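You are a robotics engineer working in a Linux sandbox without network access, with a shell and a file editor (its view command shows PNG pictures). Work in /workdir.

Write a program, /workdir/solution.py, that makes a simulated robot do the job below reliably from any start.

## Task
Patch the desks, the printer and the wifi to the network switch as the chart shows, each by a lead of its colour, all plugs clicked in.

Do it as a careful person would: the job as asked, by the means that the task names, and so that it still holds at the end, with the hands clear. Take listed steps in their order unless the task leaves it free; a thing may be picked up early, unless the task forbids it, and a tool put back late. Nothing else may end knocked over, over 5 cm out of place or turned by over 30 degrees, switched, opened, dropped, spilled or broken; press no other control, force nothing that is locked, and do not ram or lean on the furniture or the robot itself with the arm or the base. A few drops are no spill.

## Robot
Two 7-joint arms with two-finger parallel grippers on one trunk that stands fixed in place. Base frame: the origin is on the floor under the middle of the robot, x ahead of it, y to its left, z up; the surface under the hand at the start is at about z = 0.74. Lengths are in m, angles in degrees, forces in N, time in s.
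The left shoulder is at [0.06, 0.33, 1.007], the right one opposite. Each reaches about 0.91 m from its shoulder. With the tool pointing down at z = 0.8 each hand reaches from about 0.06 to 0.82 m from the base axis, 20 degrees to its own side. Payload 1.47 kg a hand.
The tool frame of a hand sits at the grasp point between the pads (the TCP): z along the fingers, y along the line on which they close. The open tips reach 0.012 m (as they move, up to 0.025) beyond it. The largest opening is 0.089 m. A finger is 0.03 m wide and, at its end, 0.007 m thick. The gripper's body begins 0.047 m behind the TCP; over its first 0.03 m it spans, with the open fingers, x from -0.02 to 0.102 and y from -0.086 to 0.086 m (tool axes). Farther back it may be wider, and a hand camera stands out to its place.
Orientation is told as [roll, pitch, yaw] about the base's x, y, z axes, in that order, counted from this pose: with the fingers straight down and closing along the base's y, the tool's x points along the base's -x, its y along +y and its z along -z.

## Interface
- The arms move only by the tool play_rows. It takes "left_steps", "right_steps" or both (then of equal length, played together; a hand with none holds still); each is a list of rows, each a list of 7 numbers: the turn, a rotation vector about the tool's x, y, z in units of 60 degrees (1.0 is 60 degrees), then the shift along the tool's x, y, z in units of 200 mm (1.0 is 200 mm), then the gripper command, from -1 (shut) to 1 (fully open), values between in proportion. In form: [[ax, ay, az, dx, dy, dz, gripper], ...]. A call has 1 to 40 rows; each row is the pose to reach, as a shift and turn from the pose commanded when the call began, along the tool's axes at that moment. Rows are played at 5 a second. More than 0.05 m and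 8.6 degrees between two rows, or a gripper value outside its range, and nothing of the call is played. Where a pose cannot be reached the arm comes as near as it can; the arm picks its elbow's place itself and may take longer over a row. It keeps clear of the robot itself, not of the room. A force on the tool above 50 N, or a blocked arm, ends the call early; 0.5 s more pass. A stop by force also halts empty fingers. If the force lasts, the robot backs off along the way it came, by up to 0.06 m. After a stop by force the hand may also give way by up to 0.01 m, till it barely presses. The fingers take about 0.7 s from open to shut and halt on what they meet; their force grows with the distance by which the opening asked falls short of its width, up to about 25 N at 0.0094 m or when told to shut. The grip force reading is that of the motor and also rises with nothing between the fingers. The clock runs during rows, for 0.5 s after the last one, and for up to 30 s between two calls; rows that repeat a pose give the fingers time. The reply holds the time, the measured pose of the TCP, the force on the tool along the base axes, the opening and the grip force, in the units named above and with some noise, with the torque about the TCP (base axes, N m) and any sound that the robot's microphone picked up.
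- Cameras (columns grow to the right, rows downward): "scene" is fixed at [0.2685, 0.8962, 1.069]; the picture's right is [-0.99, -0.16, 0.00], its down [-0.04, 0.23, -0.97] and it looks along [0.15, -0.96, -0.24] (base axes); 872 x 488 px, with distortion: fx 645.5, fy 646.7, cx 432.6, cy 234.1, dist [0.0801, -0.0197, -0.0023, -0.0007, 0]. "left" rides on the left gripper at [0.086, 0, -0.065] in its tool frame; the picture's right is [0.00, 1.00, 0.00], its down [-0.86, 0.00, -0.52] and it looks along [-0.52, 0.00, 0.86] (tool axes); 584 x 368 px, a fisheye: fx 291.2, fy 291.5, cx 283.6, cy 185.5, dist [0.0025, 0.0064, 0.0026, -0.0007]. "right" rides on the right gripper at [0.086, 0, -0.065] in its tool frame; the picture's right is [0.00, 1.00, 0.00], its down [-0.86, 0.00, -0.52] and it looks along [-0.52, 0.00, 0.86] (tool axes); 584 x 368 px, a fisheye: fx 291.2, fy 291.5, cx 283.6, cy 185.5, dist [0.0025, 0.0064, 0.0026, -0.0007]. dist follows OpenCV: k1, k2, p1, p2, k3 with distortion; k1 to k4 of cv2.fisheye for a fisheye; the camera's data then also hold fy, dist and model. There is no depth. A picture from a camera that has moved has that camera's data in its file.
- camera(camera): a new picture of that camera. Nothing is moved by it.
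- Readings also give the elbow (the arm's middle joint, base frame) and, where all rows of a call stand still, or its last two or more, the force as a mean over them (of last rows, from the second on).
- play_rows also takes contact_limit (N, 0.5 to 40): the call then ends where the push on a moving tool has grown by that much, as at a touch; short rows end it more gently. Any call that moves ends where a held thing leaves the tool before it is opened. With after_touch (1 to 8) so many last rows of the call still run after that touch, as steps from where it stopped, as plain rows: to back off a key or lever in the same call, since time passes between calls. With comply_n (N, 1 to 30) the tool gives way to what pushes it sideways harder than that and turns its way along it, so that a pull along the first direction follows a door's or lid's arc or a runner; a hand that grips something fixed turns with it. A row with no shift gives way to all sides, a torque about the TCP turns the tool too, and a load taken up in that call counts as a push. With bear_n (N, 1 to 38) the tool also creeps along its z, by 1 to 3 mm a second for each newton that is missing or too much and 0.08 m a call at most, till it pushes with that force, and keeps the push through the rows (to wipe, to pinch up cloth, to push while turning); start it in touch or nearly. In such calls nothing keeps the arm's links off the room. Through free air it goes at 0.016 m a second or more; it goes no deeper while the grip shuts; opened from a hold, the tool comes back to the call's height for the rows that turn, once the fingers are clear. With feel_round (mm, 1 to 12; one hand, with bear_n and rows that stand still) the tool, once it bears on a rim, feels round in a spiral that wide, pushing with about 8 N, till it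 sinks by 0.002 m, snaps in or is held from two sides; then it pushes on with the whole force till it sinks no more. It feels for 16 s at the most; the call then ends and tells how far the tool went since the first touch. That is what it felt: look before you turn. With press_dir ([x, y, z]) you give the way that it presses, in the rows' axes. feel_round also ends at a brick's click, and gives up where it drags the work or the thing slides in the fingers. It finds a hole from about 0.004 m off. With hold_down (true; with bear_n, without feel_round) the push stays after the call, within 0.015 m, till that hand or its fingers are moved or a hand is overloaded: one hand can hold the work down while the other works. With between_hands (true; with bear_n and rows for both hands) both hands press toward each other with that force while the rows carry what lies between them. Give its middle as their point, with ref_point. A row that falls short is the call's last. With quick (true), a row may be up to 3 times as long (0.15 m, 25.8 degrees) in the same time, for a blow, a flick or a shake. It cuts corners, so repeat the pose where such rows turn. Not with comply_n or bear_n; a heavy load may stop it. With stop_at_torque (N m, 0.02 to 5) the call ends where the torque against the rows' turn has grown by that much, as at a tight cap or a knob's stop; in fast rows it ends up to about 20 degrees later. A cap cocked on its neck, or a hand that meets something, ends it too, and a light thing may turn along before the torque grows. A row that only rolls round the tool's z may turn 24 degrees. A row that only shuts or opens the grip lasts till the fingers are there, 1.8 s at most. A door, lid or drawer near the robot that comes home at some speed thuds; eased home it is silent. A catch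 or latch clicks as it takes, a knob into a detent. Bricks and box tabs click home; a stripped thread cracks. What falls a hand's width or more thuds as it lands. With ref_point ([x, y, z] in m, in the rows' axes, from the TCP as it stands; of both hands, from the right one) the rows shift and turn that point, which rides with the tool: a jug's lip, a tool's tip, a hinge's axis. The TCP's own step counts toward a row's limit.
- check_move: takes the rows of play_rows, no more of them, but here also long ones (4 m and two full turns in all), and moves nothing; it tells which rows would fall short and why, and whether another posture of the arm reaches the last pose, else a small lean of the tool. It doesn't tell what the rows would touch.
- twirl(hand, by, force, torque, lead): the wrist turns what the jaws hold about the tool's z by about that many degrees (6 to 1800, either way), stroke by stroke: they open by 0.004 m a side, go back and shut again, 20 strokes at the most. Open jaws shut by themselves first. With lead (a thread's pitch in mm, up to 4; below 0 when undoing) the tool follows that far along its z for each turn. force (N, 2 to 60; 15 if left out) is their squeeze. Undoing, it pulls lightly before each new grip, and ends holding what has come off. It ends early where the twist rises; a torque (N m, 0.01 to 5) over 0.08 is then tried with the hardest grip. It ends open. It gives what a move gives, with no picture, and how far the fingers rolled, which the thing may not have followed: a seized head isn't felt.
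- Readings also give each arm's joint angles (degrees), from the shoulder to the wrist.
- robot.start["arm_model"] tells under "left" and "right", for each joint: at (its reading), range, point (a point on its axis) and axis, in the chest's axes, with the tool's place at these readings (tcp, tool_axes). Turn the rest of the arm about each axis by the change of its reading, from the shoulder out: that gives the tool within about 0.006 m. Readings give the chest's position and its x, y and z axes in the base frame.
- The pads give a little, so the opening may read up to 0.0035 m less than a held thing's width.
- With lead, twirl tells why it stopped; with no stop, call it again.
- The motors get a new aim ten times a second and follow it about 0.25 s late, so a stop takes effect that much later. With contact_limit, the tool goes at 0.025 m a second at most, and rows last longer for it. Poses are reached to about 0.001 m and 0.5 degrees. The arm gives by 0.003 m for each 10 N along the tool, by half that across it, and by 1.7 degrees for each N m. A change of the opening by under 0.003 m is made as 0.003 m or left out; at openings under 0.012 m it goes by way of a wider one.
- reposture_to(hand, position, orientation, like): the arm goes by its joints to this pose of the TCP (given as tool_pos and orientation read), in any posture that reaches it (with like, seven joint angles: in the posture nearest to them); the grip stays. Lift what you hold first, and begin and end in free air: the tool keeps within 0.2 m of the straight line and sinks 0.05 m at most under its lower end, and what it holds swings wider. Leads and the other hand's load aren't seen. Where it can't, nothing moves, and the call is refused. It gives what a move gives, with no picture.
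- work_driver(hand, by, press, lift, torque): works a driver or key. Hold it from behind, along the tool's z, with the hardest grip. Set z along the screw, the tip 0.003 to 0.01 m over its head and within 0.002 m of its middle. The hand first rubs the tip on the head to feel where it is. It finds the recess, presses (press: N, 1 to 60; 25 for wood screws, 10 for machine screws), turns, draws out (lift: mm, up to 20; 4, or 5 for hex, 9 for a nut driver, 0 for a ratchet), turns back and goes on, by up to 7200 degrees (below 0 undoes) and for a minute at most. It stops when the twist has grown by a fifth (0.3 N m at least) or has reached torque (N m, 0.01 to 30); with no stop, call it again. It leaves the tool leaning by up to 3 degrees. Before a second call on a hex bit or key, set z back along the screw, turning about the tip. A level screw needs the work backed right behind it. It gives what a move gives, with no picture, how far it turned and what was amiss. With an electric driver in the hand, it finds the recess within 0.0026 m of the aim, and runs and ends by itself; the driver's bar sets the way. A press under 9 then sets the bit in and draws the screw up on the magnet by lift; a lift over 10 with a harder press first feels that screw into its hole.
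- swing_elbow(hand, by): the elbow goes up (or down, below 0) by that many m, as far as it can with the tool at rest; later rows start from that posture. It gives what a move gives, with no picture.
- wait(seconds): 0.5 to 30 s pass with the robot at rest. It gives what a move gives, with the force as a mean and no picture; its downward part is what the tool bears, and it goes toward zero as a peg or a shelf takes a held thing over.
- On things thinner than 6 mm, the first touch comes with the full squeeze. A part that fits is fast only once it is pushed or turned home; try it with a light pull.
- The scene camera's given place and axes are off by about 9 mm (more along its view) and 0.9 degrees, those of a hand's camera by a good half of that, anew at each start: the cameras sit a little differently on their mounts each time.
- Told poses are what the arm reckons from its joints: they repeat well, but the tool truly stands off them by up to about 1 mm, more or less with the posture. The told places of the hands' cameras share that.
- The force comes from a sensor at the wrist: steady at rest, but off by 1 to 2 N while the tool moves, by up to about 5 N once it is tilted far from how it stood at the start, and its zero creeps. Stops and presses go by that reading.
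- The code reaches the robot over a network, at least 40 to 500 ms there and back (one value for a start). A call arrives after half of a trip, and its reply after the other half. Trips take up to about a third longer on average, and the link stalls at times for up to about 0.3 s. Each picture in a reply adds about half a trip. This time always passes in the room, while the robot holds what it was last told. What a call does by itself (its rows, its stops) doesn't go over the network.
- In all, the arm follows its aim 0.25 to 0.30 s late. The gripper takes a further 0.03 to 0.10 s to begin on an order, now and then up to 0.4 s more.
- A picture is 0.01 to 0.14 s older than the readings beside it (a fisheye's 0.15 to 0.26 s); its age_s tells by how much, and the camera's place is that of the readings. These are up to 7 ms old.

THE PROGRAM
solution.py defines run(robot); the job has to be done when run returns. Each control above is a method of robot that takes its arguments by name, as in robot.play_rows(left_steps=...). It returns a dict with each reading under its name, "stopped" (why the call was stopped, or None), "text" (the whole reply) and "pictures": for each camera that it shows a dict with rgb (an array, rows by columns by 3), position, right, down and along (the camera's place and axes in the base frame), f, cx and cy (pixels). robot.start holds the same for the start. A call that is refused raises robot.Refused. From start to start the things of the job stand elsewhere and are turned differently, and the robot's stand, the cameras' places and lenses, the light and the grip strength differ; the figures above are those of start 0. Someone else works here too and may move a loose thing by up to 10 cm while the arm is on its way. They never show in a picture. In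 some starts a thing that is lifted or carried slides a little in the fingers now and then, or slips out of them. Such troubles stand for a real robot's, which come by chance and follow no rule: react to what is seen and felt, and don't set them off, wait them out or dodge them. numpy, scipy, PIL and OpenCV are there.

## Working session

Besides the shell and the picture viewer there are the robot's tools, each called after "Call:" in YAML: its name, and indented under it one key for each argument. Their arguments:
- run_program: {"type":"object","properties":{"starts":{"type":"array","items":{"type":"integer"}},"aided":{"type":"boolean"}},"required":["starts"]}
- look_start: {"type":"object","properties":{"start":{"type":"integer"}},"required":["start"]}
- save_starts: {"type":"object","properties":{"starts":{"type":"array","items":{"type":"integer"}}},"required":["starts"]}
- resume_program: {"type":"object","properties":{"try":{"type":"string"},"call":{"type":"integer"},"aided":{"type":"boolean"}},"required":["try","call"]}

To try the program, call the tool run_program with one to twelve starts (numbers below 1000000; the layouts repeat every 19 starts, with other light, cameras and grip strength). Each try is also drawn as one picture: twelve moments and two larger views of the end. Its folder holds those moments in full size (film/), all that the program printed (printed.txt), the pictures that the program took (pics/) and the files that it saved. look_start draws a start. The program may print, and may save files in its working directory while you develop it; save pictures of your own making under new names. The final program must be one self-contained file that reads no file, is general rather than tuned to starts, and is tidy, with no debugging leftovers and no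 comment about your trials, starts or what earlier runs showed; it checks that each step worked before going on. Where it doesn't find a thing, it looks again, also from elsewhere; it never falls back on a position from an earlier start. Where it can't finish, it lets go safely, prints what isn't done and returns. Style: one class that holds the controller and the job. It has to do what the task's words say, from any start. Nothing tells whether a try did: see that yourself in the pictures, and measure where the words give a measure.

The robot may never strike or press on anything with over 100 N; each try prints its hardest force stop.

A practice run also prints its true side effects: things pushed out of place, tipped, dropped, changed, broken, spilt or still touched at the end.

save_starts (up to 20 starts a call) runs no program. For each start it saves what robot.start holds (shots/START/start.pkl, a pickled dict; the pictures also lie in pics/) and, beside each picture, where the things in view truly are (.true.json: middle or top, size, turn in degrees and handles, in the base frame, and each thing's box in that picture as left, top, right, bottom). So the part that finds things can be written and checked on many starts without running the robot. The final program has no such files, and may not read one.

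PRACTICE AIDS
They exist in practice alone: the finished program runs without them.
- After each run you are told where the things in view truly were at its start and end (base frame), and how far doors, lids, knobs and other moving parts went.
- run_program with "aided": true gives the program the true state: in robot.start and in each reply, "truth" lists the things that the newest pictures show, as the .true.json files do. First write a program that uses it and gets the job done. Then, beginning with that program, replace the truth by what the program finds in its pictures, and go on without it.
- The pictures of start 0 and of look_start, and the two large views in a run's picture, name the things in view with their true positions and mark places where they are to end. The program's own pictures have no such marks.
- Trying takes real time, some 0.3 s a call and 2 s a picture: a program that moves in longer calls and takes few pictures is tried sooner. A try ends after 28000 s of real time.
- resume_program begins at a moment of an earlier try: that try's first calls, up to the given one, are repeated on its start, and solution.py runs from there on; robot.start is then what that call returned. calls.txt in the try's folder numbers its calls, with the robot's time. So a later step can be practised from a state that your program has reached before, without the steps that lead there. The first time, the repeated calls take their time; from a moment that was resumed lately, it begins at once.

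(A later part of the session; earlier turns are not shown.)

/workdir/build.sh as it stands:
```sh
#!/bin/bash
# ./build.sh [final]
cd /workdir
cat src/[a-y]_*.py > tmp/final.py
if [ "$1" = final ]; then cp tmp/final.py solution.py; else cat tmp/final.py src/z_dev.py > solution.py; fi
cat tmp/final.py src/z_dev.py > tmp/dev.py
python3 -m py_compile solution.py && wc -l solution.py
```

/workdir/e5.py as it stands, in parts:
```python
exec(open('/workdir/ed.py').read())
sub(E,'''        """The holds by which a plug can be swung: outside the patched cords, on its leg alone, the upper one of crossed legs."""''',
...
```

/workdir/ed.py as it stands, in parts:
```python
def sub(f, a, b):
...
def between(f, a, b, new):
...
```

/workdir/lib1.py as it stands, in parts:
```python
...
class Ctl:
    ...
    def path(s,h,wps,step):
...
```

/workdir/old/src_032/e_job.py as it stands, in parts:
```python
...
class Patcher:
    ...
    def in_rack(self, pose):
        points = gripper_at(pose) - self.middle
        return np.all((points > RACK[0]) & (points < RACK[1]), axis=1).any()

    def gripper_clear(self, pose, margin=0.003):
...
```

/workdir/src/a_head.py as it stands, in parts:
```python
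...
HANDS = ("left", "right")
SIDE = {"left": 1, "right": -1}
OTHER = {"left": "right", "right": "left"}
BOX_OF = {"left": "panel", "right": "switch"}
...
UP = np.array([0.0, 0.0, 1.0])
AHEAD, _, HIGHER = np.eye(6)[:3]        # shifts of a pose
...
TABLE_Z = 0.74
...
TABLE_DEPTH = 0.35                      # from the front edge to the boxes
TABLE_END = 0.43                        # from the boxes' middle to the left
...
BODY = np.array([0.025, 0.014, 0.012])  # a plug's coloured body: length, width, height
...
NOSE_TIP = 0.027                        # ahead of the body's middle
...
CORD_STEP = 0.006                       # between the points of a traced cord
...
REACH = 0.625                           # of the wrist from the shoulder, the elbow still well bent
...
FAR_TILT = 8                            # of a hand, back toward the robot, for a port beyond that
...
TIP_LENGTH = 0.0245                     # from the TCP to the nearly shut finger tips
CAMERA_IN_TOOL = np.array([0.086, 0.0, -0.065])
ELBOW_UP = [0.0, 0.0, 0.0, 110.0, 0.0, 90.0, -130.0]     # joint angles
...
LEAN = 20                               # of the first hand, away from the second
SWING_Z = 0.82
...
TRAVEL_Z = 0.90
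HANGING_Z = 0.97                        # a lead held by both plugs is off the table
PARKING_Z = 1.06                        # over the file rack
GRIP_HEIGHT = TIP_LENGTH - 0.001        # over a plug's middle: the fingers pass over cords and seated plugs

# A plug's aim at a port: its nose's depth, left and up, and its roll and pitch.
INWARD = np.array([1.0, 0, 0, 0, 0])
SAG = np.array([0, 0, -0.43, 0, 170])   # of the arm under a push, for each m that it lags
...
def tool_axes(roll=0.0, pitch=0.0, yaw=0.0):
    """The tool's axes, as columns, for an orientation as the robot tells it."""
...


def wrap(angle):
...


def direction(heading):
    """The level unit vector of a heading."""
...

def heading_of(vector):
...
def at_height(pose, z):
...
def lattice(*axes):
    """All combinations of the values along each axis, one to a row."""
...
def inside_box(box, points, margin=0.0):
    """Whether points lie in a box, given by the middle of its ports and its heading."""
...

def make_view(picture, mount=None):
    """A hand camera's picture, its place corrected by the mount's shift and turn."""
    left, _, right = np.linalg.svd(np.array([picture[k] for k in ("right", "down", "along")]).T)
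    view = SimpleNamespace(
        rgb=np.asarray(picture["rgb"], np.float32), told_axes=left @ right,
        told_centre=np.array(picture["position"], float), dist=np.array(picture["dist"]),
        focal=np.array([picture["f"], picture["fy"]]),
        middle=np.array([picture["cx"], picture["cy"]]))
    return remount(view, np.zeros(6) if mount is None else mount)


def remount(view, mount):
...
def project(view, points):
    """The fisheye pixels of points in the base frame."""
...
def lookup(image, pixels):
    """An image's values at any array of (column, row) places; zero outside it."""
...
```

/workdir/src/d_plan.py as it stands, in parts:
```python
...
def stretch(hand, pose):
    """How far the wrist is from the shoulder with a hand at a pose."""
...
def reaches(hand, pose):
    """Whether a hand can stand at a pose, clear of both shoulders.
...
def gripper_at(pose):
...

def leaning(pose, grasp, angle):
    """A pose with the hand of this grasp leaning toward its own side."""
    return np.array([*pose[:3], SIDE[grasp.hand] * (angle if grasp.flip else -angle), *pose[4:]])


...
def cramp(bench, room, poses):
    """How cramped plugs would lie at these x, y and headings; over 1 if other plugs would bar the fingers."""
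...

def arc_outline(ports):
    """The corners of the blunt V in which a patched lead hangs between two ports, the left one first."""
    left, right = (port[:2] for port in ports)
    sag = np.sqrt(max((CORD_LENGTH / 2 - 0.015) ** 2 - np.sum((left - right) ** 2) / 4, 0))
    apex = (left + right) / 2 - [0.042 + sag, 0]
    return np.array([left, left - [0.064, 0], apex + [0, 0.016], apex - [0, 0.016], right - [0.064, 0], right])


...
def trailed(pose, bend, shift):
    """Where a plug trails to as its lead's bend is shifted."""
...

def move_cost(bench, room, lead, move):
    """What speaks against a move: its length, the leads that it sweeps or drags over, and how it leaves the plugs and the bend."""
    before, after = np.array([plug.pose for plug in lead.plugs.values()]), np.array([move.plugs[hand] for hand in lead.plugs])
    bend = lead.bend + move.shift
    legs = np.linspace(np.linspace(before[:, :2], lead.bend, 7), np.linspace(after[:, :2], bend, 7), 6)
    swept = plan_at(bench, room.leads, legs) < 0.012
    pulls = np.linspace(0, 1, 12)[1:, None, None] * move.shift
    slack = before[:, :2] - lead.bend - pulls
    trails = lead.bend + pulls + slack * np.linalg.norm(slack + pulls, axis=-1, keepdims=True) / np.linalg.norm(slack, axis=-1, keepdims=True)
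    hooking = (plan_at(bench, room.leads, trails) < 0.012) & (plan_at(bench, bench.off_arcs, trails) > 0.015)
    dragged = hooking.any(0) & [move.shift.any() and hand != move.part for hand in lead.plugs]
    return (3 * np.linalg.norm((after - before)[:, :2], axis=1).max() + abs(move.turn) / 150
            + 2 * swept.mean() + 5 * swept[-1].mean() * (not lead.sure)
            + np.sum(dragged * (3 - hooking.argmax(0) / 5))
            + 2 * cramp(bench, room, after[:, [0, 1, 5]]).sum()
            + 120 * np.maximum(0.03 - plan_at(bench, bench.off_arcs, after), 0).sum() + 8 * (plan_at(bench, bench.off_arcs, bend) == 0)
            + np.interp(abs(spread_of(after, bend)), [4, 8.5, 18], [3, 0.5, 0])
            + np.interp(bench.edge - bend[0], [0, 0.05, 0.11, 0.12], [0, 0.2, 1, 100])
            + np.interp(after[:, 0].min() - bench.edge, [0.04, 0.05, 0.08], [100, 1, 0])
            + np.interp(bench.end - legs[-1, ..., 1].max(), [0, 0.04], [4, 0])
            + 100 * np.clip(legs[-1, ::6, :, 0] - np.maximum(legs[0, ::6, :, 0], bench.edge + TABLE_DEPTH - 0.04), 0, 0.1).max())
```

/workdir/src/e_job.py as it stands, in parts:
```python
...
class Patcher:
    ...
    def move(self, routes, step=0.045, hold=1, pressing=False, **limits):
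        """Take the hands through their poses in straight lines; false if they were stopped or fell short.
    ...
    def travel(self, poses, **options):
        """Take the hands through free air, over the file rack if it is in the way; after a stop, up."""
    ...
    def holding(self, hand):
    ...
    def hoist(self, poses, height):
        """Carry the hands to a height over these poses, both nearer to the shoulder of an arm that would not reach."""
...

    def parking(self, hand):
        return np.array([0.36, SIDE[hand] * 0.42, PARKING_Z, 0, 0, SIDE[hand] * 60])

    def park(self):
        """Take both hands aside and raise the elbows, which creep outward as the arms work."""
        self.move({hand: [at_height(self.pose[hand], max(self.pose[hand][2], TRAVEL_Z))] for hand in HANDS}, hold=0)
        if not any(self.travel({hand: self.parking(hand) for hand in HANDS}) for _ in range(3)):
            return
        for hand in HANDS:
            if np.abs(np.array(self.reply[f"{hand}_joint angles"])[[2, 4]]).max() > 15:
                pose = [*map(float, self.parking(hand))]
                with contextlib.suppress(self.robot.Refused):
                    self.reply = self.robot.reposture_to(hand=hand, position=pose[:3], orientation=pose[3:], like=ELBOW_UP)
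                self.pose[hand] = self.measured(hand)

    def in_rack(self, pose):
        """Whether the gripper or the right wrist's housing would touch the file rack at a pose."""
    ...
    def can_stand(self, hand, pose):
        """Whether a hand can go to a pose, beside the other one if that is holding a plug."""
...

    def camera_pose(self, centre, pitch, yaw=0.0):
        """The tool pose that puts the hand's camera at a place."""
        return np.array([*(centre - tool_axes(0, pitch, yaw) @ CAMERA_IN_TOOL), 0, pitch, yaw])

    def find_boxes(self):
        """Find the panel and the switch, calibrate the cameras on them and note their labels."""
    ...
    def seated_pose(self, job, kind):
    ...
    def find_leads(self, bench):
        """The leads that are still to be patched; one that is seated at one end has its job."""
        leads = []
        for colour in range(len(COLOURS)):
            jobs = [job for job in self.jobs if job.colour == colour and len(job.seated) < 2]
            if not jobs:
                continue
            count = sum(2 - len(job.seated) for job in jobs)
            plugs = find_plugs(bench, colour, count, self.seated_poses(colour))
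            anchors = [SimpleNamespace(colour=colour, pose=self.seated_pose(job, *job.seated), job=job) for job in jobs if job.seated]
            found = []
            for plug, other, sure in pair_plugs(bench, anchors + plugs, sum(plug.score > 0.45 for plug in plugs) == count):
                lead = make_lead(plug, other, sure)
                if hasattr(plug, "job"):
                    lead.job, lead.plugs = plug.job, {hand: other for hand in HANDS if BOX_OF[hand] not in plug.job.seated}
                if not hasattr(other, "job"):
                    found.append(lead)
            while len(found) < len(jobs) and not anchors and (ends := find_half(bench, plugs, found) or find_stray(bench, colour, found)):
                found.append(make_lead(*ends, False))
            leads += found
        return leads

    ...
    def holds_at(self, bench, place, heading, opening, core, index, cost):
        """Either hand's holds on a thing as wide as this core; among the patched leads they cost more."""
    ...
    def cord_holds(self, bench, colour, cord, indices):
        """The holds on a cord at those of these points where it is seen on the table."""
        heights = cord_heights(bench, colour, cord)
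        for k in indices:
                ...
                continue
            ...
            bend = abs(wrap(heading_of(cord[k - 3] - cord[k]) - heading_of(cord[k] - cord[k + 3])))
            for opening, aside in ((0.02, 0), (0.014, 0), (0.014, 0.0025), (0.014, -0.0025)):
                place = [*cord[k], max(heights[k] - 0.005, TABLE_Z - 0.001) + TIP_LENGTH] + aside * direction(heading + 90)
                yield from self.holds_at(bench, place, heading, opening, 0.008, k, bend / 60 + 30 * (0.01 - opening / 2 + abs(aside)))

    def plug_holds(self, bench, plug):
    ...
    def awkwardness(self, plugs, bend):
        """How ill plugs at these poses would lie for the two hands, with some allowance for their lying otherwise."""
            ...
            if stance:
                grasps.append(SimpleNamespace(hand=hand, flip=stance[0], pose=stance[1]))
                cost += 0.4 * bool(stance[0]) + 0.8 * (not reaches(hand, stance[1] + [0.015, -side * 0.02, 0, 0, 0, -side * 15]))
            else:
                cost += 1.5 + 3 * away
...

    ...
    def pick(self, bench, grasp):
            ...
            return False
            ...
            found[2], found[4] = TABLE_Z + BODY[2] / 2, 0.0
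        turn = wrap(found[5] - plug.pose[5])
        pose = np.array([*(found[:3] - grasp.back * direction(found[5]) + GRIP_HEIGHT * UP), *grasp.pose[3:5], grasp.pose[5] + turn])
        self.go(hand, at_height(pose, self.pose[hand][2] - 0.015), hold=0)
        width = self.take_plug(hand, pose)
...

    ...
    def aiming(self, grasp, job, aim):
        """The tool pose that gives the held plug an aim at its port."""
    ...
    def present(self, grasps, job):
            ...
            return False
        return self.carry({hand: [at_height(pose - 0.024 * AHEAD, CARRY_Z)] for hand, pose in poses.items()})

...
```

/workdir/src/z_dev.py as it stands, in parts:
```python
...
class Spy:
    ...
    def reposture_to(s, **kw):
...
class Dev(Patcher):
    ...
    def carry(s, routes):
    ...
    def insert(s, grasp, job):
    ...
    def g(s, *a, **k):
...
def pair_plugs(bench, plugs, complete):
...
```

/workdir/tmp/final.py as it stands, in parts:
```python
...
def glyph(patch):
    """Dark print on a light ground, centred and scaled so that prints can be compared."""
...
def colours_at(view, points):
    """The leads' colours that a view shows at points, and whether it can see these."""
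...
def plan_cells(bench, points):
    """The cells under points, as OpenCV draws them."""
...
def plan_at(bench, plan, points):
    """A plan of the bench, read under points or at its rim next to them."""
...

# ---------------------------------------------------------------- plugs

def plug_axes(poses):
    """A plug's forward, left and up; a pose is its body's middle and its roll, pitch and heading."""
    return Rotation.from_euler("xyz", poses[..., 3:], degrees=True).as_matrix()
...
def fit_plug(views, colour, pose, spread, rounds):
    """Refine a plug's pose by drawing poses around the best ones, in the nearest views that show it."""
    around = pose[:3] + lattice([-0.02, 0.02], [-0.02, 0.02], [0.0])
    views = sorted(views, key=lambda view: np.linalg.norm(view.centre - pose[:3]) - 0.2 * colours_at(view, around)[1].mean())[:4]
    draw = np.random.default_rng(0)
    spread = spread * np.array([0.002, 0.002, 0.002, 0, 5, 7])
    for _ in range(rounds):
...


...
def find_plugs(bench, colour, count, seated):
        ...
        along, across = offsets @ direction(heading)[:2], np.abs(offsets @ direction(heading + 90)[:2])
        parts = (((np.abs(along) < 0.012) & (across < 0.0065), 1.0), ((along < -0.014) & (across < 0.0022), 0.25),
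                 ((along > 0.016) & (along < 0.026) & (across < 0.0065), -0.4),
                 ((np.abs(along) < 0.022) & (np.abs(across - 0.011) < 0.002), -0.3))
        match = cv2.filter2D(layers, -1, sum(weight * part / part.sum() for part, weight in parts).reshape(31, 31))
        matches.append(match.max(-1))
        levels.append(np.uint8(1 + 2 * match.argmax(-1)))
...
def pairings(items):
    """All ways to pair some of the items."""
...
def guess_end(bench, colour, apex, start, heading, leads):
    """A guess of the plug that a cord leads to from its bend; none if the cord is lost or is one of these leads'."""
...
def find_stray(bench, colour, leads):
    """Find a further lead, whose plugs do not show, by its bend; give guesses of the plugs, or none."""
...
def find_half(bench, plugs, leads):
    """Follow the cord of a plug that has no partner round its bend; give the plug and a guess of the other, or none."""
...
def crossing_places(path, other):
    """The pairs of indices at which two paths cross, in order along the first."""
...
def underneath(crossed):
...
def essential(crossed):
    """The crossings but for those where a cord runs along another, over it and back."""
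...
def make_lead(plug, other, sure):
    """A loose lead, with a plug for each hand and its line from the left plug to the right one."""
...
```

```bash
cd /workdir && cat > lint.py <<'EOF'
import ast, re, collections
s = open('tmp/final.py').read(); t = ast.parse(s)
names = collections.Counter(re.findall(r'\w+', s))
for n in ast.walk(t):
    if isinstance(n, (ast.FunctionDef, ast.ClassDef)) and names[n.name] < 2: print('unused def', n.name)
for n in t.body:
    if isinstance(n, ast.Assign):
        for x in ast.walk(n.targets[0]):
            if isinstance(x, ast.Name) and names[x.id] < 2: print('unused const', x.id)
    if isinstance(n, (ast.Import, ast.ImportFrom)):
        for a in n.names:
            if names[a.asname or a.name] < 2: print('unused import', a.name)
for f in ast.walk(t):
    if isinstance(f, ast.FunctionDef):
        st = {x.id for x in ast.walk(f) if isinstance(x, ast.Name) and isinstance(x.ctx, ast.Store)} | {a.arg for a in f.args.args}
        ld = {x.id for x in ast.walk(f) if isinstance(x, ast.Name) and isinstance(x.ctx, ast.Load)}
        if st - ld - {'_'}: print('unused in', f.name, st - ld - {'_'})
st = {x.attr for x in ast.walk(t) if isinstance(x, ast.Attribute) and isinstance(x.ctx, ast.Store)} | {k.arg for c in ast.walk(t) if isinstance(c, ast.Call) and getattr(c.func, 'id', '') == 'SimpleNamespace' for k in c.keywords}
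ld = {x.attr for x in ast.walk(t) if isinstance(x, ast.Attribute) and isinstance(x.ctx, ast.Load)}
print('attrs never read', st - ld)
L = [len(l) for l in s.splitlines()]
print(len(L), 'lines;', {w: sum(l > w for l in L) for w in (100, 110, 120, 130, 140)})
EOF
python3 lint.py; awk 'length > 120 {print FILENAME":"FNR": "$0}' src/[a-y]_*.py
```

```text
unused def __init__
unused in parking {'self'}
unused in camera_pose {'self'}
attrs never read {None}
1779 lines; {100: 247, 110: 146, 120: 67, 130: 16, 140: 1}
src/a_head.py:226:             shift.append(cell * (k - (len(line) - 1) / 2 + 0.5 * (before - after) / min(before - 2 * peak + after, -1e-9)))
src/b_chart.py:46:         _, _, sizes, centres = cv2.connectedComponentsWithStats(cv2.morphologyEx(solid, cv2.MORPH_OPEN, np.ones((7, 7), np.uint8)))
src/b_chart.py:47:         bars += [(*centre, size[2], colour) for size, centre in zip(sizes[1:], centres[1:]) if size[2] > 100 and size[3] < 40]
src/b_chart.py:53:         prints = np.array([glyph(cv2.getRectSubPix(shades, (round(2 * half * width), round(0.88 * pitch)), (x + place * width, row)))
src/c_leads.py:69:             shown = (1 - far) * colours.sum(-1) + far * distance / 0.35 * lookup(view.widened, project(view, points[part]))
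src/c_leads.py:102:     bench = SimpleNamespace(low=low, cell=cell, grid=grid, filled=grid.sum(-1), plans=grid.max(2), low_plans=grid[:, :, :4].max(2),
src/c_leads.py:129:     return map_coordinates(bench.filled if colour is None else bench.grid[..., colour], places, order=1, mode="grid-constant")
src/c_leads.py:168:         on_outline = ((outward * camera > BODY / 2) & (outward < [1, 2, 2])).sum(-1) == 1      # the nose hides the front
src/c_leads.py:174:         inside, outside, middle = np.split((2.5 * colours[..., colour] - 0.8).clip(0, 1), [len(spots), 2 * len(spots)], axis=1)
src/c_leads.py:184:     views = sorted(views, key=lambda view: np.linalg.norm(view.centre - pose[:3]) - 0.2 * colours_at(view, around)[1].mean())[:4]
src/c_leads.py:203:     colours = lookup(view.rgb, project(view, tool[:3] + strip @ tool_axes(*tool[3:]).T)).reshape(len(along), -1, 3).mean(1)
src/c_leads.py:288:         paths, headings, costs = np.concatenate([paths[parents[kept]], ends[kept, None]], axis=1), headings[kept], costs[kept]
src/c_leads.py:301:         map(np.array, zip(*[(path[-1], heading, cost) for path, heading, cost in guesses])) for guesses in (first, second))
src/c_leads.py:303:     total = costs[:, None] + other_costs + gaps / 0.004 + 2 * (1 + np.cos(np.radians(headings[:, None] - other_headings)))
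src/c_leads.py:313:     return pairings(rest) + [[(first, other), *pairs] for other in rest for pairs in pairings([k for k in rest if k != other])]
src/c_leads.py:340:         return SimpleNamespace(colour=colour, pose=np.array([*path[-1], TABLE_Z, 0, 0, heading_of(path[-1] - path[-4])]),
src/c_leads.py:356:         parts = (((np.abs(off) < 0.0015) & (along < 0), 0.6), ((np.abs(off) < 0.002) & (np.abs(along - 0.015) < 0.015), 0.4),
src/c_leads.py:358:         match = cv2.filter2D(plan.clip(0), -1, sum(weight * part / part.sum() for part, weight in parts).reshape(51, 51))
src/c_leads.py:362:         plugs = [guess_end(bench, colour, apex, apex + 0.76 * radius * direction(heading + side * 67)[:2], heading + side * 45, leads)
src/c_leads.py:449:     left, right = (np.vstack([end.cord[0] + np.outer(CORD_STEP * np.arange(6, 0, -1), direction(end.pose[5])[:2]), end.cord])
src/d_plan.py:78:     spots = lattice(np.arange(-BODY[0] / 2, NOSE_TIP - 0.001, 0.001), np.linspace(-0.005, 0.005, 11), [-0.004, 0, 0.004])
src/d_plan.py:109:         cv2.polylines(plugs, [plan_cells(bench, plug.pose[:3] + np.outer([-0.008, 0.021], direction(plug.pose[5])))], False, 1, 5)
src/d_plan.py:143:         yield SimpleNamespace(part="bend", turn=trailed(middle, lead.bend, shift)[5] - middle[5], shift=shift, lift=0.02, cost=0,
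src/d_plan.py:150:     for turn, length in np.vstack([lattice(np.arange(-90, 121, 3), [0]), lattice(np.arange(-90, 121, 10), np.arange(0.04, 0.21, 0.04))]):
src/d_plan.py:154:         plugs = {part: turned(plug.pose, lead.bend, turn) + [*shift, 0, 0, 0, 0], OTHER[part]: trailed(other.pose, lead.bend, shift)}
src/d_plan.py:167:     met = [(other, [(i if way > 0 else len(cord) - 2 - i, j, lower) for i, j, lower in crossed[::way]]) for other, crossed in lead.crossed]
src/d_plan.py:174:         after = [(i, j, False) for i, j in crossing_places(leg, other.cord)] + [place for place in crossed if place[0] >= free]
src/d_plan.py:180:     """What speaks against a move: its length, the leads that it sweeps or drags over, and how it leaves the plugs and the bend."""
src/d_plan.py:181:     before, after = np.array([plug.pose for plug in lead.plugs.values()]), np.array([move.plugs[hand] for hand in lead.plugs])
src/d_plan.py:187:     trails = lead.bend + pulls + slack * np.linalg.norm(slack + pulls, axis=-1, keepdims=True) / np.linalg.norm(slack, axis=-1, keepdims=True)
src/d_plan.py:194:             + 120 * np.maximum(0.03 - plan_at(bench, bench.off_arcs, after), 0).sum() + 8 * (plan_at(bench, bench.off_arcs, bend) == 0)
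src/d_plan.py:199:             + 100 * np.clip(legs[-1, ::6, :, 0] - np.maximum(legs[0, ::6, :, 0], bench.edge + TABLE_DEPTH - 0.04), 0, 0.1).max())
src/e_job.py:141:                     self.reply = self.robot.reposture_to(hand=hand, position=pose[:3], orientation=pose[3:], like=ELBOW_UP)
src/e_job.py:151:         return not (self.in_rack(pose) or any(inside_box(box, gripper_at(pose), margin).any() for box in self.boxes.values()))
src/e_job.py:175:             self.move({hand: [[0.42 - back, 0.04 + aside + SIDE[hand] * 0.16, 0.96, 0, -30, 0]] for hand in HANDS}, hold=2)
src/e_job.py:183:                 self.move({hand: [self.camera_pose(boxes[hand][:3] - distance * sight, pitch, yaw)] for hand in HANDS}, hold=2)
src/e_job.py:200:         for hand, aside, height, pitch in (("left", 0, 0.35, -54), ("left", 0.03, 0.34, -58), ("left", -0.03, 0.37, -50),
src/e_job.py:201:                                            ("right", 0, 0.35, -54), ("right", -0.03, 0.34, -58), ("right", 0.03, 0.37, -50)):
src/e_job.py:221:         for x, y, pitch in ((-0.07, 0.35, 13), (-0.20, 0.25, -6), (-0.13, 0.13, 20), (-0.34, 0.13, 6), (-0.29, 0.31, 10)):
src/e_job.py:236:         poses = [self.camera_pose(np.array([*(pose[:2] + 0.085 * direction(pose[5] + side)[:2]), TABLE_Z + 0.23]), 0, pose[5])
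src/e_job.py:277:             anchors = [SimpleNamespace(colour=colour, pose=self.seated_pose(job, *job.seated), job=job) for job in jobs if job.seated]
src/e_job.py:279:             for plug, other, sure in pair_plugs(bench, anchors + plugs, sum(plug.score > 0.45 for plug in plugs) == count):
src/e_job.py:282:                     lead.job, lead.plugs = plug.job, {hand: other for hand in HANDS if BOX_OF[hand] not in plug.job.seated}
src/e_job.py:285:             while len(found) < len(jobs) and not anchors and (ends := find_half(bench, plugs, found) or find_stray(bench, colour, found)):
src/e_job.py:304:         tilt = 0 if stretch(hand, self.seated_pose(job, BOX_OF[hand]) + [0, 0, GRIP_HEIGHT, 0, 0, 0]) < REACH else FAR_TILT
src/e_job.py:312:                     grasps.append(SimpleNamespace(hand=hand, plug=plug, flip=flip, pose=pose, opening=opening, back=back, pitch=tilt,
src/e_job.py:327:                 if (np.linalg.norm(end[:2] - second.pose[:2]) > SPREAD + 0.002 * (LEAN - lean) and self.can_stand(hand, end)
src/e_job.py:370:                 place = [*cord[k], max(heights[k] - 0.005, TABLE_Z - 0.001) + TIP_LENGTH] + aside * direction(heading + 90)
src/e_job.py:371:                 yield from self.holds_at(bench, place, heading, opening, 0.008, k, bend / 60 + 30 * (0.01 - opening / 2 + abs(aside)))
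src/e_job.py:384:             away, askew = np.linalg.norm(plug[:2] - self.middle[:2] - [-0.22, side * 0.12]), abs(wrap(plug[5] - side * 30))
src/e_job.py:389:                 cost += 0.4 * bool(stance[0]) + 0.8 * (not reaches(hand, stance[1] + [0.015, -side * 0.02, 0, 0, 0, -side * 15]))
src/e_job.py:430:         """How to move a lead that cannot be picked up: draw it from under the patched ones, or swing a plug to its hand."""
src/e_job.py:448:                 cost = move.cost + hold.cost + (move.undone <= 0 and self.awkwardness(move.plugs, lead.bend + move.shift))
src/e_job.py:459:         """Order the leads from the top down; first the one in hand, then those that would be worst off under patched cords."""
src/e_job.py:466:             under[k] = np.where(weaves, 0, [underneath(essential(crossed)) + 0.3 * underneath(crossed) for crossed in met])
src/e_job.py:528:         """Grip a plug: deeper if it is caught aslant, and from either side if the jaws turn it on edge. Give the width held."""
src/e_job.py:554:         pose = np.array([*(found[:3] - grasp.back * direction(found[5]) + GRIP_HEIGHT * UP), *grasp.pose[3:5], grasp.pose[5] + turn])
src/e_job.py:568:         """Map the second plug of a lead anew, as the first one may have dragged it along, but not up to another lead's."""
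src/e_job.py:571:         radius = min([0.11, *(0.6 * np.linalg.norm(other.pose[:2] - place) for other in others if other.colour == colour)])
src/e_job.py:587:             if not (self.can_stand(first.hand, route[0]) and self.carry({first.hand: route}) and self.holding(first.hand)):
src/e_job.py:653:         """Lift the held lead, away from the table's edge and over the others, and bring its plugs before their ports."""
src/e_job.py:656:             inward = (height == TRAVEL_Z) * max(0, *(self.middle[0] - TABLE_DEPTH + 0.13 - self.pose[hand][0] for hand in poses))
src/e_job.py:657:             if not (all(map(self.holding, poses)) and self.hoist({hand: self.pose[hand] + inward * AHEAD for hand in poses}, height)):
src/e_job.py:659:         if len(grasps) == 2 and not self.travel({hand: at_height(pose - 0.16 * AHEAD, HANGING_Z) for hand, pose in poses.items()},
src/e_job.py:697:         rests = {grasp.hand: grasp.rests[cramp(bench, room, np.array(grasp.rests)[:, [0, 1, 5]] - [0, 0, grasp.flip]).argmin()]
src/e_job.py:713:                 if not (all(self.holding(g.hand) or BOX_OF[g.hand] in job.seated for g in grasps) and self.insert(grasp, job)):
src/e_job.py:761:         """The action that patches a lead or brings one to where that can be done; none if there is no need or no way."""
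```

```bash
cd /workdir && cp -r src old/src_033a && STEPS="032_146:0 032_146:11 032_146:15 032_148:10 032_148:15 032_135:13 032_144:12 032_140:14 032_165:6" && echo $STEPS > tmp/steps.txt && python3 t30.py 3 0.4 $STEPS 2>&1 | grep -E "###|under|lead |PATCH|DRAG|Error" > tmp/before.txt; wc tmp/before.txt
cat > tmp/e.py <<'EOF'
exec(open('/workdir/ed.py').read())
sub(A, """            shift.append(cell * (k - (len(line) - 1) / 2 + 0.5 * (before - after) / min(before - 2 * peak + after, -1e-9)))
""", """            vertex = k + 0.5 * (before - after) / min(before - 2 * peak + after, -1e-9)
            shift.append(cell * (vertex - (len(line) - 1) / 2))
""")
sub(B, """        _, _, sizes, centres = cv2.connectedComponentsWithStats(cv2.morphologyEx(solid, cv2.MORPH_OPEN, np.ones((7, 7), np.uint8)))
        bars += [(*centre, size[2], colour) for size, centre in zip(sizes[1:], centres[1:]) if size[2] > 100 and size[3] < 40]
""", """        solid = cv2.morphologyEx(solid, cv2.MORPH_OPEN, np.ones((7, 7), np.uint8))
        _, _, sizes, centres = cv2.connectedComponentsWithStats(solid)
        bars += [(*centre, width, colour) for (_, _, width, height, _), centre in zip(sizes[1:], centres[1:])
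                 if width > 100 and height < 40]
""")
sub(B, """        prints = np.array([glyph(cv2.getRectSubPix(shades, (round(2 * half * width), round(0.88 * pitch)), (x + place * width, row)))
                           for x, row, width, _ in bars])
        likeness = prints @ labels[kind].T
""", """        prints = [cv2.getRectSubPix(shades, (round(2 * half * width), round(0.88 * pitch)), (x + place * width, row))
                  for x, row, width, _ in bars]
        likeness = np.array([*map(glyph, prints)]) @ labels[kind].T
""")
sub(C, """            shown = (1 - far) * colours.sum(-1) + far * distance / 0.35 * lookup(view.widened, project(view, points[part]))
""", """            widened = distance / 0.35 * lookup(view.widened, project(view, points[part]))
            shown = (1 - far) * colours.sum(-1) + far * widened
""")
sub(C, """    bench = SimpleNamespace(low=low, cell=cell, grid=grid, filled=grid.sum(-1), plans=grid.max(2), low_plans=grid[:, :, :4].max(2),
                            views=views, edge=middle[0] - TABLE_DEPTH, end=middle[1] + TABLE_END)
""", """    bench = SimpleNamespace(low=low, cell=cell, grid=grid, filled=grid.sum(-1), views=views,
                            plans=grid.max(2), low_plans=grid[:, :, :4].max(2),
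                            edge=middle[0] - TABLE_DEPTH, end=middle[1] + TABLE_END)
""")
sub(C, """    return map_coordinates(bench.filled if colour is None else bench.grid[..., colour], places, order=1, mode="grid-constant")
""", """    grid = bench.filled if colour is None else bench.grid[..., colour]
    return map_coordinates(grid, places, order=1, mode="grid-constant")
""")
sub(C, """        on_outline = ((outward * camera > BODY / 2) & (outward < [1, 2, 2])).sum(-1) == 1      # the nose hides the front
""", """        facing = (outward * camera > BODY / 2) & (outward < [1, 2, 2])      # the nose hides the front
        on_outline = facing.sum(-1) == 1
""")
sub(C, """        inside, outside, middle = np.split((2.5 * colours[..., colour] - 0.8).clip(0, 1), [len(spots), 2 * len(spots)], axis=1)
""", """        shown = (2.5 * colours[..., colour] - 0.8).clip(0, 1)
        inside, outside, middle = np.split(shown, [len(spots), 2 * len(spots)], axis=1)
""")
sub(C, """    around = pose[:3] + lattice([-0.02, 0.02], [-0.02, 0.02], [0.0])
    views = sorted(views, key=lambda view: np.linalg.norm(view.centre - pose[:3]) - 0.2 * colours_at(view, around)[1].mean())[:4]
""", """    around = pose[:3] + lattice([-0.02, 0.02], [-0.02, 0.02], [0.0])
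    costs = [np.linalg.norm(view.centre - pose[:3]) - 0.2 * colours_at(view, around)[1].mean() for view in views]
    views = [views[k] for k in np.argsort(costs)[:4]]
""")
sub(C, """    colours = lookup(view.rgb, project(view, tool[:3] + strip @ tool_axes(*tool[3:]).T)).reshape(len(along), -1, 3).mean(1)
""", """    pixels = project(view, tool[:3] + strip @ tool_axes(*tool[3:]).T)
    colours = lookup(view.rgb, pixels).reshape(len(along), -1, 3).mean(1)
""")
sub(C, """        paths, headings, costs = np.concatenate([paths[parents[kept]], ends[kept, None]], axis=1), headings[kept], costs[kept]
""", """        paths = np.concatenate([paths[parents[kept]], ends[kept, None]], axis=1)
        headings, costs = headings[kept], costs[kept]
""")
sub(C, """        map(np.array, zip(*[(path[-1], heading, cost) for path, heading, cost in guesses])) for guesses in (first, second))
""", """        map(np.array, zip(*[(path[-1], heading, cost) for path, heading, cost in guesses]))
        for guesses in (first, second))
""")
sub(C, """    total = costs[:, None] + other_costs + gaps / 0.004 + 2 * (1 + np.cos(np.radians(headings[:, None] - other_headings)))
""", """    kinks = 1 + np.cos(np.radians(headings[:, None] - other_headings))
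    total = costs[:, None] + other_costs + gaps / 0.004 + 2 * kinks
""")
sub(C, """    return pairings(rest) + [[(first, other), *pairs] for other in rest for pairs in pairings([k for k in rest if k != other])]
""", """    return pairings(rest) + [[(first, other), *pairs]
                             for other in rest for pairs in pairings([k for k in rest if k != other])]
""")
sub(C, """        return SimpleNamespace(colour=colour, pose=np.array([*path[-1], TABLE_Z, 0, 0, heading_of(path[-1] - path[-4])]),
                               score=0, cord=np.vstack([path[-3:0:-1], apex]))
""", """        pose = np.array([*path[-1], TABLE_Z, 0, 0, heading_of(path[-1] - path[-4])])
        return SimpleNamespace(colour=colour, pose=pose, score=0, cord=np.vstack([path[-3:0:-1], apex]))
""")
sub(C, """        parts = (((np.abs(off) < 0.0015) & (along < 0), 0.6), ((np.abs(off) < 0.002) & (np.abs(along - 0.015) < 0.015), 0.4),
                 ((np.abs(np.abs(off) - 0.007) < 0.0015) & (along < 0), -0.6))
        match = cv2.filter2D(plan.clip(0), -1, sum(weight * part / part.sum() for part, weight in parts).reshape(51, 51))
""", """        match = match_shape(plan.clip(0), (((np.abs(off) < 0.0015) & (along < 0), 0.6),
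                                           ((np.abs(off) < 0.002) & (np.abs(along - 0.015) < 0.015), 0.4),
                                           ((np.abs(np.abs(off) - 0.007) < 0.0015) & (along < 0), -0.6)))
""")
sub(C, """        parts = (((np.abs(along) < 0.012) & (across < 0.0065), 1.0), ((along < -0.014) & (across < 0.0022), 0.25),
                 ((along > 0.016) & (along < 0.026) & (across < 0.0065), -0.4),
                 ((np.abs(along) < 0.022) & (np.abs(across - 0.011) < 0.002), -0.3))
        match = cv2.filter2D(layers, -1, sum(weight * part / part.sum() for part, weight in parts).reshape(31, 31))
""", """        match = match_shape(layers, (((np.abs(along) < 0.012) & (across < 0.0065), 1.0),
                                     ((along < -0.014) & (across < 0.0022), 0.25),
                                     ((along > 0.016) & (along < 0.026) & (across < 0.0065), -0.4),
                                     ((np.abs(along) < 0.022) & (np.abs(across - 0.011) < 0.002), -0.3)))
""")
sub(C, '''

# ---------------------------------------------------------------- plugs
''', '''

def match_shape(plan, parts):
    """How well a plan matches a shape at each place; the shape's parts are weighted masks of a square."""
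    kernel = sum(weight * mask / mask.sum() for mask, weight in parts)
    return cv2.filter2D(plan, -1, kernel.reshape(round(len(kernel) ** 0.5), -1))


# ---------------------------------------------------------------- plugs
''')
sub(C, """        plugs = [guess_end(bench, colour, apex, apex + 0.76 * radius * direction(heading + side * 67)[:2], heading + side * 45, leads)
                 for side in (1, -1)]
""", """        starts = {side: apex + 0.76 * radius * direction(heading + side * 67)[:2] for side in (1, -1)}
        plugs = [guess_end(bench, colour, apex, start, heading + side * 45, leads) for side, start in starts.items()]
""")
sub(C, """    left, right = (np.vstack([end.cord[0] + np.outer(CORD_STEP * np.arange(6, 0, -1), direction(end.pose[5])[:2]), end.cord])
                   for end in ends)
""", """    through_plug = CORD_STEP * np.arange(6, 0, -1)[:, None]
    left, right = (np.vstack([end.cord[0] + through_plug * direction(end.pose[5])[:2], end.cord]) for end in ends)
""")
sub(D, """    spots = lattice(np.arange(-BODY[0] / 2, NOSE_TIP - 0.001, 0.001), np.linspace(-0.005, 0.005, 11), [-0.004, 0, 0.004])
""", """    along = np.arange(-BODY[0] / 2, NOSE_TIP - 0.001, 0.001)
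    spots = lattice(along, np.linspace(-0.005, 0.005, 11), [-0.004, 0, 0.004])
""")
sub(D, """        cv2.polylines(plugs, [plan_cells(bench, plug.pose[:3] + np.outer([-0.008, 0.021], direction(plug.pose[5])))], False, 1, 5)
""", """        ends = plug.pose[:3] + np.outer([-0.008, 0.021], direction(plug.pose[5]))
        cv2.polylines(plugs, [plan_cells(bench, ends)], False, 1, 5)
""")
sub(D, """        yield SimpleNamespace(part="bend", turn=trailed(middle, lead.bend, shift)[5] - middle[5], shift=shift, lift=0.02, cost=0,
                              plugs={hand: trailed(plug.pose, lead.bend, shift) for hand, plug in lead.plugs.items()})
""", """        turn = trailed(middle, lead.bend, shift)[5] - middle[5]
        plugs = {hand: trailed(plug.pose, lead.bend, shift) for hand, plug in lead.plugs.items()}
        yield SimpleNamespace(part="bend", turn=turn, shift=shift, lift=0.02, plugs=plugs, cost=0)
""")
sub(D, """    for turn, length in np.vstack([lattice(np.arange(-90, 121, 3), [0]), lattice(np.arange(-90, 121, 10), np.arange(0.04, 0.21, 0.04))]):
""", """    for turn, length in np.vstack([lattice(np.arange(-90, 121, 3), [0]),
                                   lattice(np.arange(-90, 121, 10), np.arange(0.04, 0.21, 0.04))]):
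""")
sub(D, """[*shift, 0, 0, 0, 0], OTHER[part]: trailed(other.pose, lead.bend, shift)}""", """[*shift, 0, 0, 0, 0],
                 OTHER[part]: trailed(other.pose, lead.bend, shift)}""")
sub(D, """ in crossed[::way]]) for other, crossed in lead.crossed]""", """ in crossed[::way]])
           for other, crossed in lead.crossed]""")
sub(D, """        after = [(i, j, False) for i, j in crossing_places(leg, other.cord)] + [place for place in crossed if place[0] >= free]
""", """        after = [(i, j, False) for i, j in crossing_places(leg, other.cord)]
        after += [place for place in crossed if place[0] >= free]
""")
between(D, 'def move_cost(', '    return (3 * np', '''def hooking_cost(bench, room, lead, move):
    """What speaks against dragging a lead's trailing plugs over other leads: the sooner they meet one, the more."""
    legs = np.array([plug.pose[:2] for plug in lead.plugs.values()]) - lead.bend
    pulls = np.linspace(0, 1, 12)[1:, None, None] * move.shift
    shrinking = np.linalg.norm(legs, axis=-1, keepdims=True) / np.linalg.norm(legs - pulls, axis=-1, keepdims=True)
    trails = lead.bend + pulls + (legs - pulls) * shrinking
    hooking = (plan_at(bench, room.leads, trails) < 0.012) & (plan_at(bench, bench.off_arcs, trails) > 0.015)
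    dragged = hooking.any(0) & [move.shift.any() and hand != move.part for hand in lead.plugs]
    return np.sum(dragged * (3 - hooking.argmax(0) / 5))


def move_cost(bench, room, lead, move):
    """What speaks against a move: its length, the leads in its way, and how it leaves the plugs and the bend."""
    before = np.array([plug.pose for plug in lead.plugs.values()])
    after = np.array([move.plugs[hand] for hand in lead.plugs])
    bend = lead.bend + move.shift
    legs = np.linspace(np.linspace(before[:, :2], lead.bend, 7), np.linspace(after[:, :2], bend, 7), 6)
    swept = plan_at(bench, room.leads, legs) < 0.012
    toward_boxes = legs[-1, ::6, :, 0] - np.maximum(legs[0, ::6, :, 0], bench.edge + TABLE_DEPTH - 0.04)
''')
sub(D, "            + np.sum(dragged * (3 - hooking.argmax(0) / 5))\n", "            + hooking_cost(bench, room, lead, move)\n")
sub(D, " 0).sum() + 8 * (plan_at(", " 0).sum()\n            + 8 * (plan_at(")
sub(D, "np.clip(legs[-1, ::6, :, 0] - np.maximum(legs[0, ::6, :, 0], bench.edge + TABLE_DEPTH - 0.04), 0, 0.1).max())", "toward_boxes.clip(0, 0.1).max())")

sub(E, """                    self.reply = self.robot.reposture_to(hand=hand, position=pose[:3], orientation=pose[3:], like=ELBOW_UP)
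""", """                    self.reply = self.robot.reposture_to(
                        hand=hand, position=pose[:3], orientation=pose[3:], like=ELBOW_UP)
""")
sub(E, """        return not (self.in_rack(pose) or any(inside_box(box, gripper_at(pose), margin).any() for box in self.boxes.values()))
""", """        points = gripper_at(pose)
        return not (self.in_rack(pose) or any(inside_box(box, points, margin).any() for box in self.boxes.values()))
""")
sub(E, """            self.move({hand: [[0.42 - back, 0.04 + aside + SIDE[hand] * 0.16, 0.96, 0, -30, 0]] for hand in HANDS}, hold=2)
""", """            routes = {hand: [[0.42 - back, 0.04 + aside + SIDE[hand] * 0.16, 0.96, 0, -30, 0]] for hand in HANDS}
            self.move(routes, hold=2)
""")
sub(E, """                self.move({hand: [self.camera_pose(boxes[hand][:3] - distance * sight, pitch, yaw)] for hand in HANDS}, hold=2)
""", """                routes = {hand: [camera_pose(boxes[hand][:3] - distance * sight, pitch, yaw)] for hand in HANDS}
                self.move(routes, hold=2)
""")
sub(E, '''    def camera_pose(self, centre, pitch, yaw=0.0):
        """The tool pose that puts the hand's camera at a place."""
        return np.array([*(centre - tool_axes(0, pitch, yaw) @ CAMERA_IN_TOOL), 0, pitch, yaw])

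''', '')
sub(A, 'def make_view(picture, mount=None):', '''def camera_pose(centre, pitch, yaw):
    """The tool pose that puts the hand's camera at a place."""
    return np.array([*(centre - tool_axes(0, pitch, yaw) @ CAMERA_IN_TOOL), 0, pitch, yaw])


def make_view(picture, mount):''')
sub(A, "    return remount(view, np.zeros(6) if mount is None else mount)", "    return remount(view, mount)")
sub(E, '''    def parking(self, hand):
        return np.array([0.36, SIDE[hand] * 0.42, PARKING_Z, 0, 0, SIDE[hand] * 60])

''', '')
sub(D, 'def leaning(pose, grasp, angle):', '''def parking(hand):
    """The pose in which a hand is out of the other one's way."""
    return np.array([0.36, SIDE[hand] * 0.42, PARKING_Z, 0, 0, SIDE[hand] * 60])


def leaning(pose, grasp, angle):''')
s = open(E).read().replace('self.parking(', 'parking(').replace('self.camera_pose(', 'camera_pose('); open(E, 'w').write(s)
sub(E, """        for hand, aside, height, pitch in (("left", 0, 0.35, -54), ("left", 0.03, 0.34, -58), ("left", -0.03, 0.37, -50),
                                           ("right", 0, 0.35, -54), ("right", -0.03, 0.34, -58), ("right", 0.03, 0.37, -50)):
            self.travel({OTHER[hand]: parking(OTHER[hand])})
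            self.travel({hand: np.array([*(self.middle + [-0.10, aside, height]), 0, pitch, 0])}, hold=2)
""", """        stands = ((0, 0.35, -54), (0.03, 0.34, -58), (-0.03, 0.37, -50))
        for hand, (aside, height, pitch) in itertools.product(HANDS, stands):
            self.travel({OTHER[hand]: parking(OTHER[hand])})
            self.travel({hand: np.array([*(self.middle + [-0.10, SIDE[hand] * aside, height]), 0, pitch, 0])}, hold=2)
""")
sub(E, """        for x, y, pitch in ((-0.07, 0.35, 13), (-0.20, 0.25, -6), (-0.13, 0.13, 20), (-0.34, 0.13, 6), (-0.29, 0.31, 10)):
""", """        for x, y, pitch in SURVEY:
""")
sub(A, """
# A plug's aim at a port:""", """
# The left camera's places, from the boxes' middle, and its hand's pitches for mapping the bench.
SURVEY = ((-0.07, 0.35, 13), (-0.20, 0.25, -6), (-0.13, 0.13, 20), (-0.34, 0.13, 6), (-0.29, 0.31, 10))

# A plug's aim at a port:""")
sub(E, """        poses = [camera_pose(np.array([*(pose[:2] + 0.085 * direction(pose[5] + side)[:2]), TABLE_Z + 0.23]), 0, pose[5])
                 - [*(0.04 * direction(pose[5])), 0, 0, 0] for side in (0, 60, 120, 180, -120, -60)]
""", """        centre = np.array([*pose[:2], TABLE_Z + 0.23]) - 0.04 * direction(pose[5])
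        poses = [camera_pose(centre + 0.085 * direction(pose[5] + side), 0, pose[5]) for side in range(0, 360, 60)]
""")
between(E, """            anchors = [SimpleNamespace(colour=colour""", """            leads += found""", """            anchors = [SimpleNamespace(colour=colour, pose=self.seated_pose(job, *job.seated), job=job)
                       for job in jobs if job.seated]
            complete = sum(plug.score > 0.45 for plug in plugs) == count
            found = []
            for plug, other, sure in pair_plugs(bench, anchors + plugs, complete):
                lead = make_lead(plug, other, sure)
                if hasattr(plug, "job"):
                    lead.job = plug.job
                    lead.plugs = {hand: other for hand in HANDS if BOX_OF[hand] not in plug.job.seated}
                if not hasattr(other, "job"):
                    found.append(lead)
            while (len(found) < len(jobs) and not anchors
                   and (ends := find_half(bench, plugs, found) or find_stray(bench, colour, found))):
                found.append(make_lead(*ends, False))
""")
sub(E, """        tilt = 0 if stretch(hand, self.seated_pose(job, BOX_OF[hand]) + [0, 0, GRIP_HEIGHT, 0, 0, 0]) < REACH else FAR_TILT
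""", """        tilt = 0 if stretch(hand, self.seated_pose(job, BOX_OF[hand]) + GRIP_HEIGHT * HIGHER) < REACH else FAR_TILT
""")
sub(E, """                    grasps.append(SimpleNamespace(hand=hand, plug=plug, flip=flip, pose=pose, opening=opening, back=back, pitch=tilt,
                                                  cost=risk + back_cost + opening_cost + 0.4 * bool(flip)))
""", """                    grasps.append(SimpleNamespace(
                        hand=hand, plug=plug, flip=flip, pose=pose, opening=opening, back=back, pitch=tilt,
                        cost=risk + back_cost + opening_cost + 0.4 * bool(flip)))
""")
sub(E, """SPREAD + 0.002 * (LEAN - lean) and self.can_stand(hand, end)
""", """SPREAD + 0.002 * (LEAN - lean)
                        and self.can_stand(hand, end)
""")
sub(E, """            for opening, aside in ((0.02, 0), (0.014, 0), (0.014, 0.0025), (0.014, -0.0025)):
                place = [*cord[k], max(heights[k] - 0.005, TABLE_Z - 0.001) + TIP_LENGTH] + aside * direction(heading + 90)
                yield from self.holds_at(bench, place, heading, opening, 0.008, k, bend / 60 + 30 * (0.01 - opening / 2 + abs(aside)))
""", """            height = max(heights[k] - 0.005, TABLE_Z - 0.001) + TIP_LENGTH
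            for opening, aside in ((0.02, 0), (0.014, 0), (0.014, 0.0025), (0.014, -0.0025)):
                place = [*cord[k], height] + aside * direction(heading + 90)
                cost = bend / 60 + 30 * (0.01 - opening / 2 + abs(aside))
                yield from self.holds_at(bench, place, heading, opening, 0.008, k, cost)
""")
sub(E, """            away, askew = np.linalg.norm(plug[:2] - self.middle[:2] - [-0.22, side * 0.12]), abs(wrap(plug[5] - side * 30))
""", """            away = np.linalg.norm(plug[:2] - self.middle[:2] - [-0.22, side * 0.12])
            askew = abs(wrap(plug[5] - side * 30))
""")
sub(E, """                grasps.append(SimpleNamespace(hand=hand, flip=stance[0], pose=stance[1]))
                cost += 0.4 * bool(stance[0]) + 0.8 * (not reaches(hand, stance[1] + [0.015, -side * 0.02, 0, 0, 0, -side * 15]))
""", """                flip, pose = stance
                grasps.append(SimpleNamespace(hand=hand, flip=flip, pose=pose))
                cost += 0.4 * bool(flip) + 0.8 * (not reaches(hand, pose + [0.015, -side * 0.02, 0, 0, 0, -side * 15]))
""")
sub(E, '"""How to move a lead that cannot be picked up: draw it from under the patched ones, or swing a plug to its hand."""',
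       '"""How to move a lead that cannot be picked up: draw it into the open, or swing a plug to its hand."""')
sub(E, """                cost = move.cost + hold.cost + (move.undone <= 0 and self.awkwardness(move.plugs, lead.bend + move.shift))
""", """                cost = move.cost + hold.cost
                if move.undone <= 0:
                    cost += self.awkwardness(move.plugs, lead.bend + move.shift)
""")
sub(E, '"""Order the leads from the top down; first the one in hand, then those that would be worst off under patched cords."""',
       '"""Order the leads from the top down; first the one in hand, then those that patched cords would trap."""')
sub(E, """            under[k] = np.where(weaves, 0, [underneath(essential(crossed)) + 0.3 * underneath(crossed) for crossed in met])
""", """            depths = [underneath(essential(crossed)) + 0.3 * underneath(crossed) for crossed in met]
            under[k] = np.where(weaves, 0, depths)
""")
sub(E, '"""Grip a plug: deeper if it is caught aslant, and from either side if the jaws turn it on edge. Give the width held."""',
       '"""Grip a plug, deeper if it is aslant and from either side if it is on edge; give the width held."""')
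sub(E, """        turn = wrap(found[5] - plug.pose[5])
        pose = np.array([*(found[:3] - grasp.back * direction(found[5]) + GRIP_HEIGHT * UP), *grasp.pose[3:5], grasp.pose[5] + turn])
""", """        place = found[:3] - grasp.back * direction(found[5]) + GRIP_HEIGHT * UP
        pose = np.array([*place, *grasp.pose[3:5], grasp.pose[5] + wrap(found[5] - plug.pose[5])])
""")
sub(E, '"""Map the second plug of a lead anew, as the first one may have dragged it along, but not up to another lead\'s."""',
       '"""Map the second plug of a lead anew: the first may have dragged it along, but not up to another lead\'s."""')
sub(E, """        radius = min([0.11, *(0.6 * np.linalg.norm(other.pose[:2] - place) for other in others if other.colour == colour)])
""", """        gaps = [np.linalg.norm(other.pose[:2] - place) for other in others if other.colour == colour]
        radius = min(0.11, 0.6 * min(gaps, default=np.inf))
""")
sub(E, """            if not (self.can_stand(first.hand, route[0]) and self.carry({first.hand: route}) and self.holding(first.hand)):
""", """            swung = self.can_stand(first.hand, route[0]) and self.carry({first.hand: route})
            if not (swung and self.holding(first.hand)):
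""")
between(E, '''        """Lift the held lead, away''', '''        return self.carry({hand: [at_height(pose - 0.024''', '''        """Lift the held lead, away from the table's edge and over the others, and bring its plugs to their ports."""
        poses = {grasp.hand: self.aiming(grasp, job, np.zeros(5)) for grasp in grasps}
        for height in (SWING_Z + 0.015, TRAVEL_Z, HANGING_Z)[:len(grasps) + 1]:
            lack = self.middle[0] - TABLE_DEPTH + 0.13 - min(self.pose[hand][0] for hand in poses)
            inward = {hand: self.pose[hand] + (height == TRAVEL_Z) * max(lack, 0) * AHEAD for hand in poses}
            if not (all(map(self.holding, poses)) and self.hoist(inward, height)):
                return False
        hanging = {hand: at_height(pose - 0.16 * AHEAD, HANGING_Z) for hand, pose in poses.items()}
        if len(grasps) == 2 and not self.travel(hanging, step=0.025):
            return False
''')
sub(E, """        rests = {grasp.hand: grasp.rests[cramp(bench, room, np.array(grasp.rests)[:, [0, 1, 5]] - [0, 0, grasp.flip]).argmin()]
                 for grasp in grasps if self.holding(grasp.hand)}
""", """        rests = {grasp.hand: roomiest_rest(bench, room, grasp) for grasp in grasps if self.holding(grasp.hand)}
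""")
sub(D, 'def arc_outline(ports):', '''def roomiest_rest(bench, room, grasp):
    """The one of a grasp's resting poses at which its plug would lie least cramped."""
    return grasp.rests[cramp(bench, room, np.array(grasp.rests)[:, [0, 1, 5]] - [0, 0, grasp.flip]).argmin()]


def arc_outline(ports):''')
sub(E, """                if not (all(self.holding(g.hand) or BOX_OF[g.hand] in job.seated for g in grasps) and self.insert(grasp, job)):
""", """                kept = all(self.holding(hand) or BOX_OF[hand] in job.seated for hand in lead.plugs)
                if not (kept and self.insert(grasp, job)):
""")
sub(E, '"""The action that patches a lead or brings one to where that can be done; none if there is no need or no way."""',
       '"""The action that patches a lead or makes one ready for that; none if there is no need or no way."""')
EOF
python3 tmp/e.py && ./build.sh && python3 lint.py; awk 'length > 120 {print FILENAME":"FNR": "$0}' src/[a-y]_*.py; grep -n "make_view\|parking\|camera_pose" src/z_dev.py rp.py t30.py t44.py t47.py; python3 t30.py 3 0.4 $(cat tmp/steps.txt) 2>&1 | grep -E "###|under|lead |PATCH|DRAG|Error" > tmp/after.txt; diff tmp/before.txt tmp/after.txt | cut -c1-300 && echo same
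```

```text
  58 1014 7984 tmp/before.txt
1980 solution.py
unused def __init__
attrs never read {None}
1846 lines; {100: 215, 110: 94, 120: 0, 130: 0, 140: 0}
rp.py:21:        v=make_view({**e['pic'],'rgb':rgb_of(r,e)},p.mounts[e['hand']]); v.hand=e['hand']; v.opening=e['opening']; v.n=e['n']
same
```

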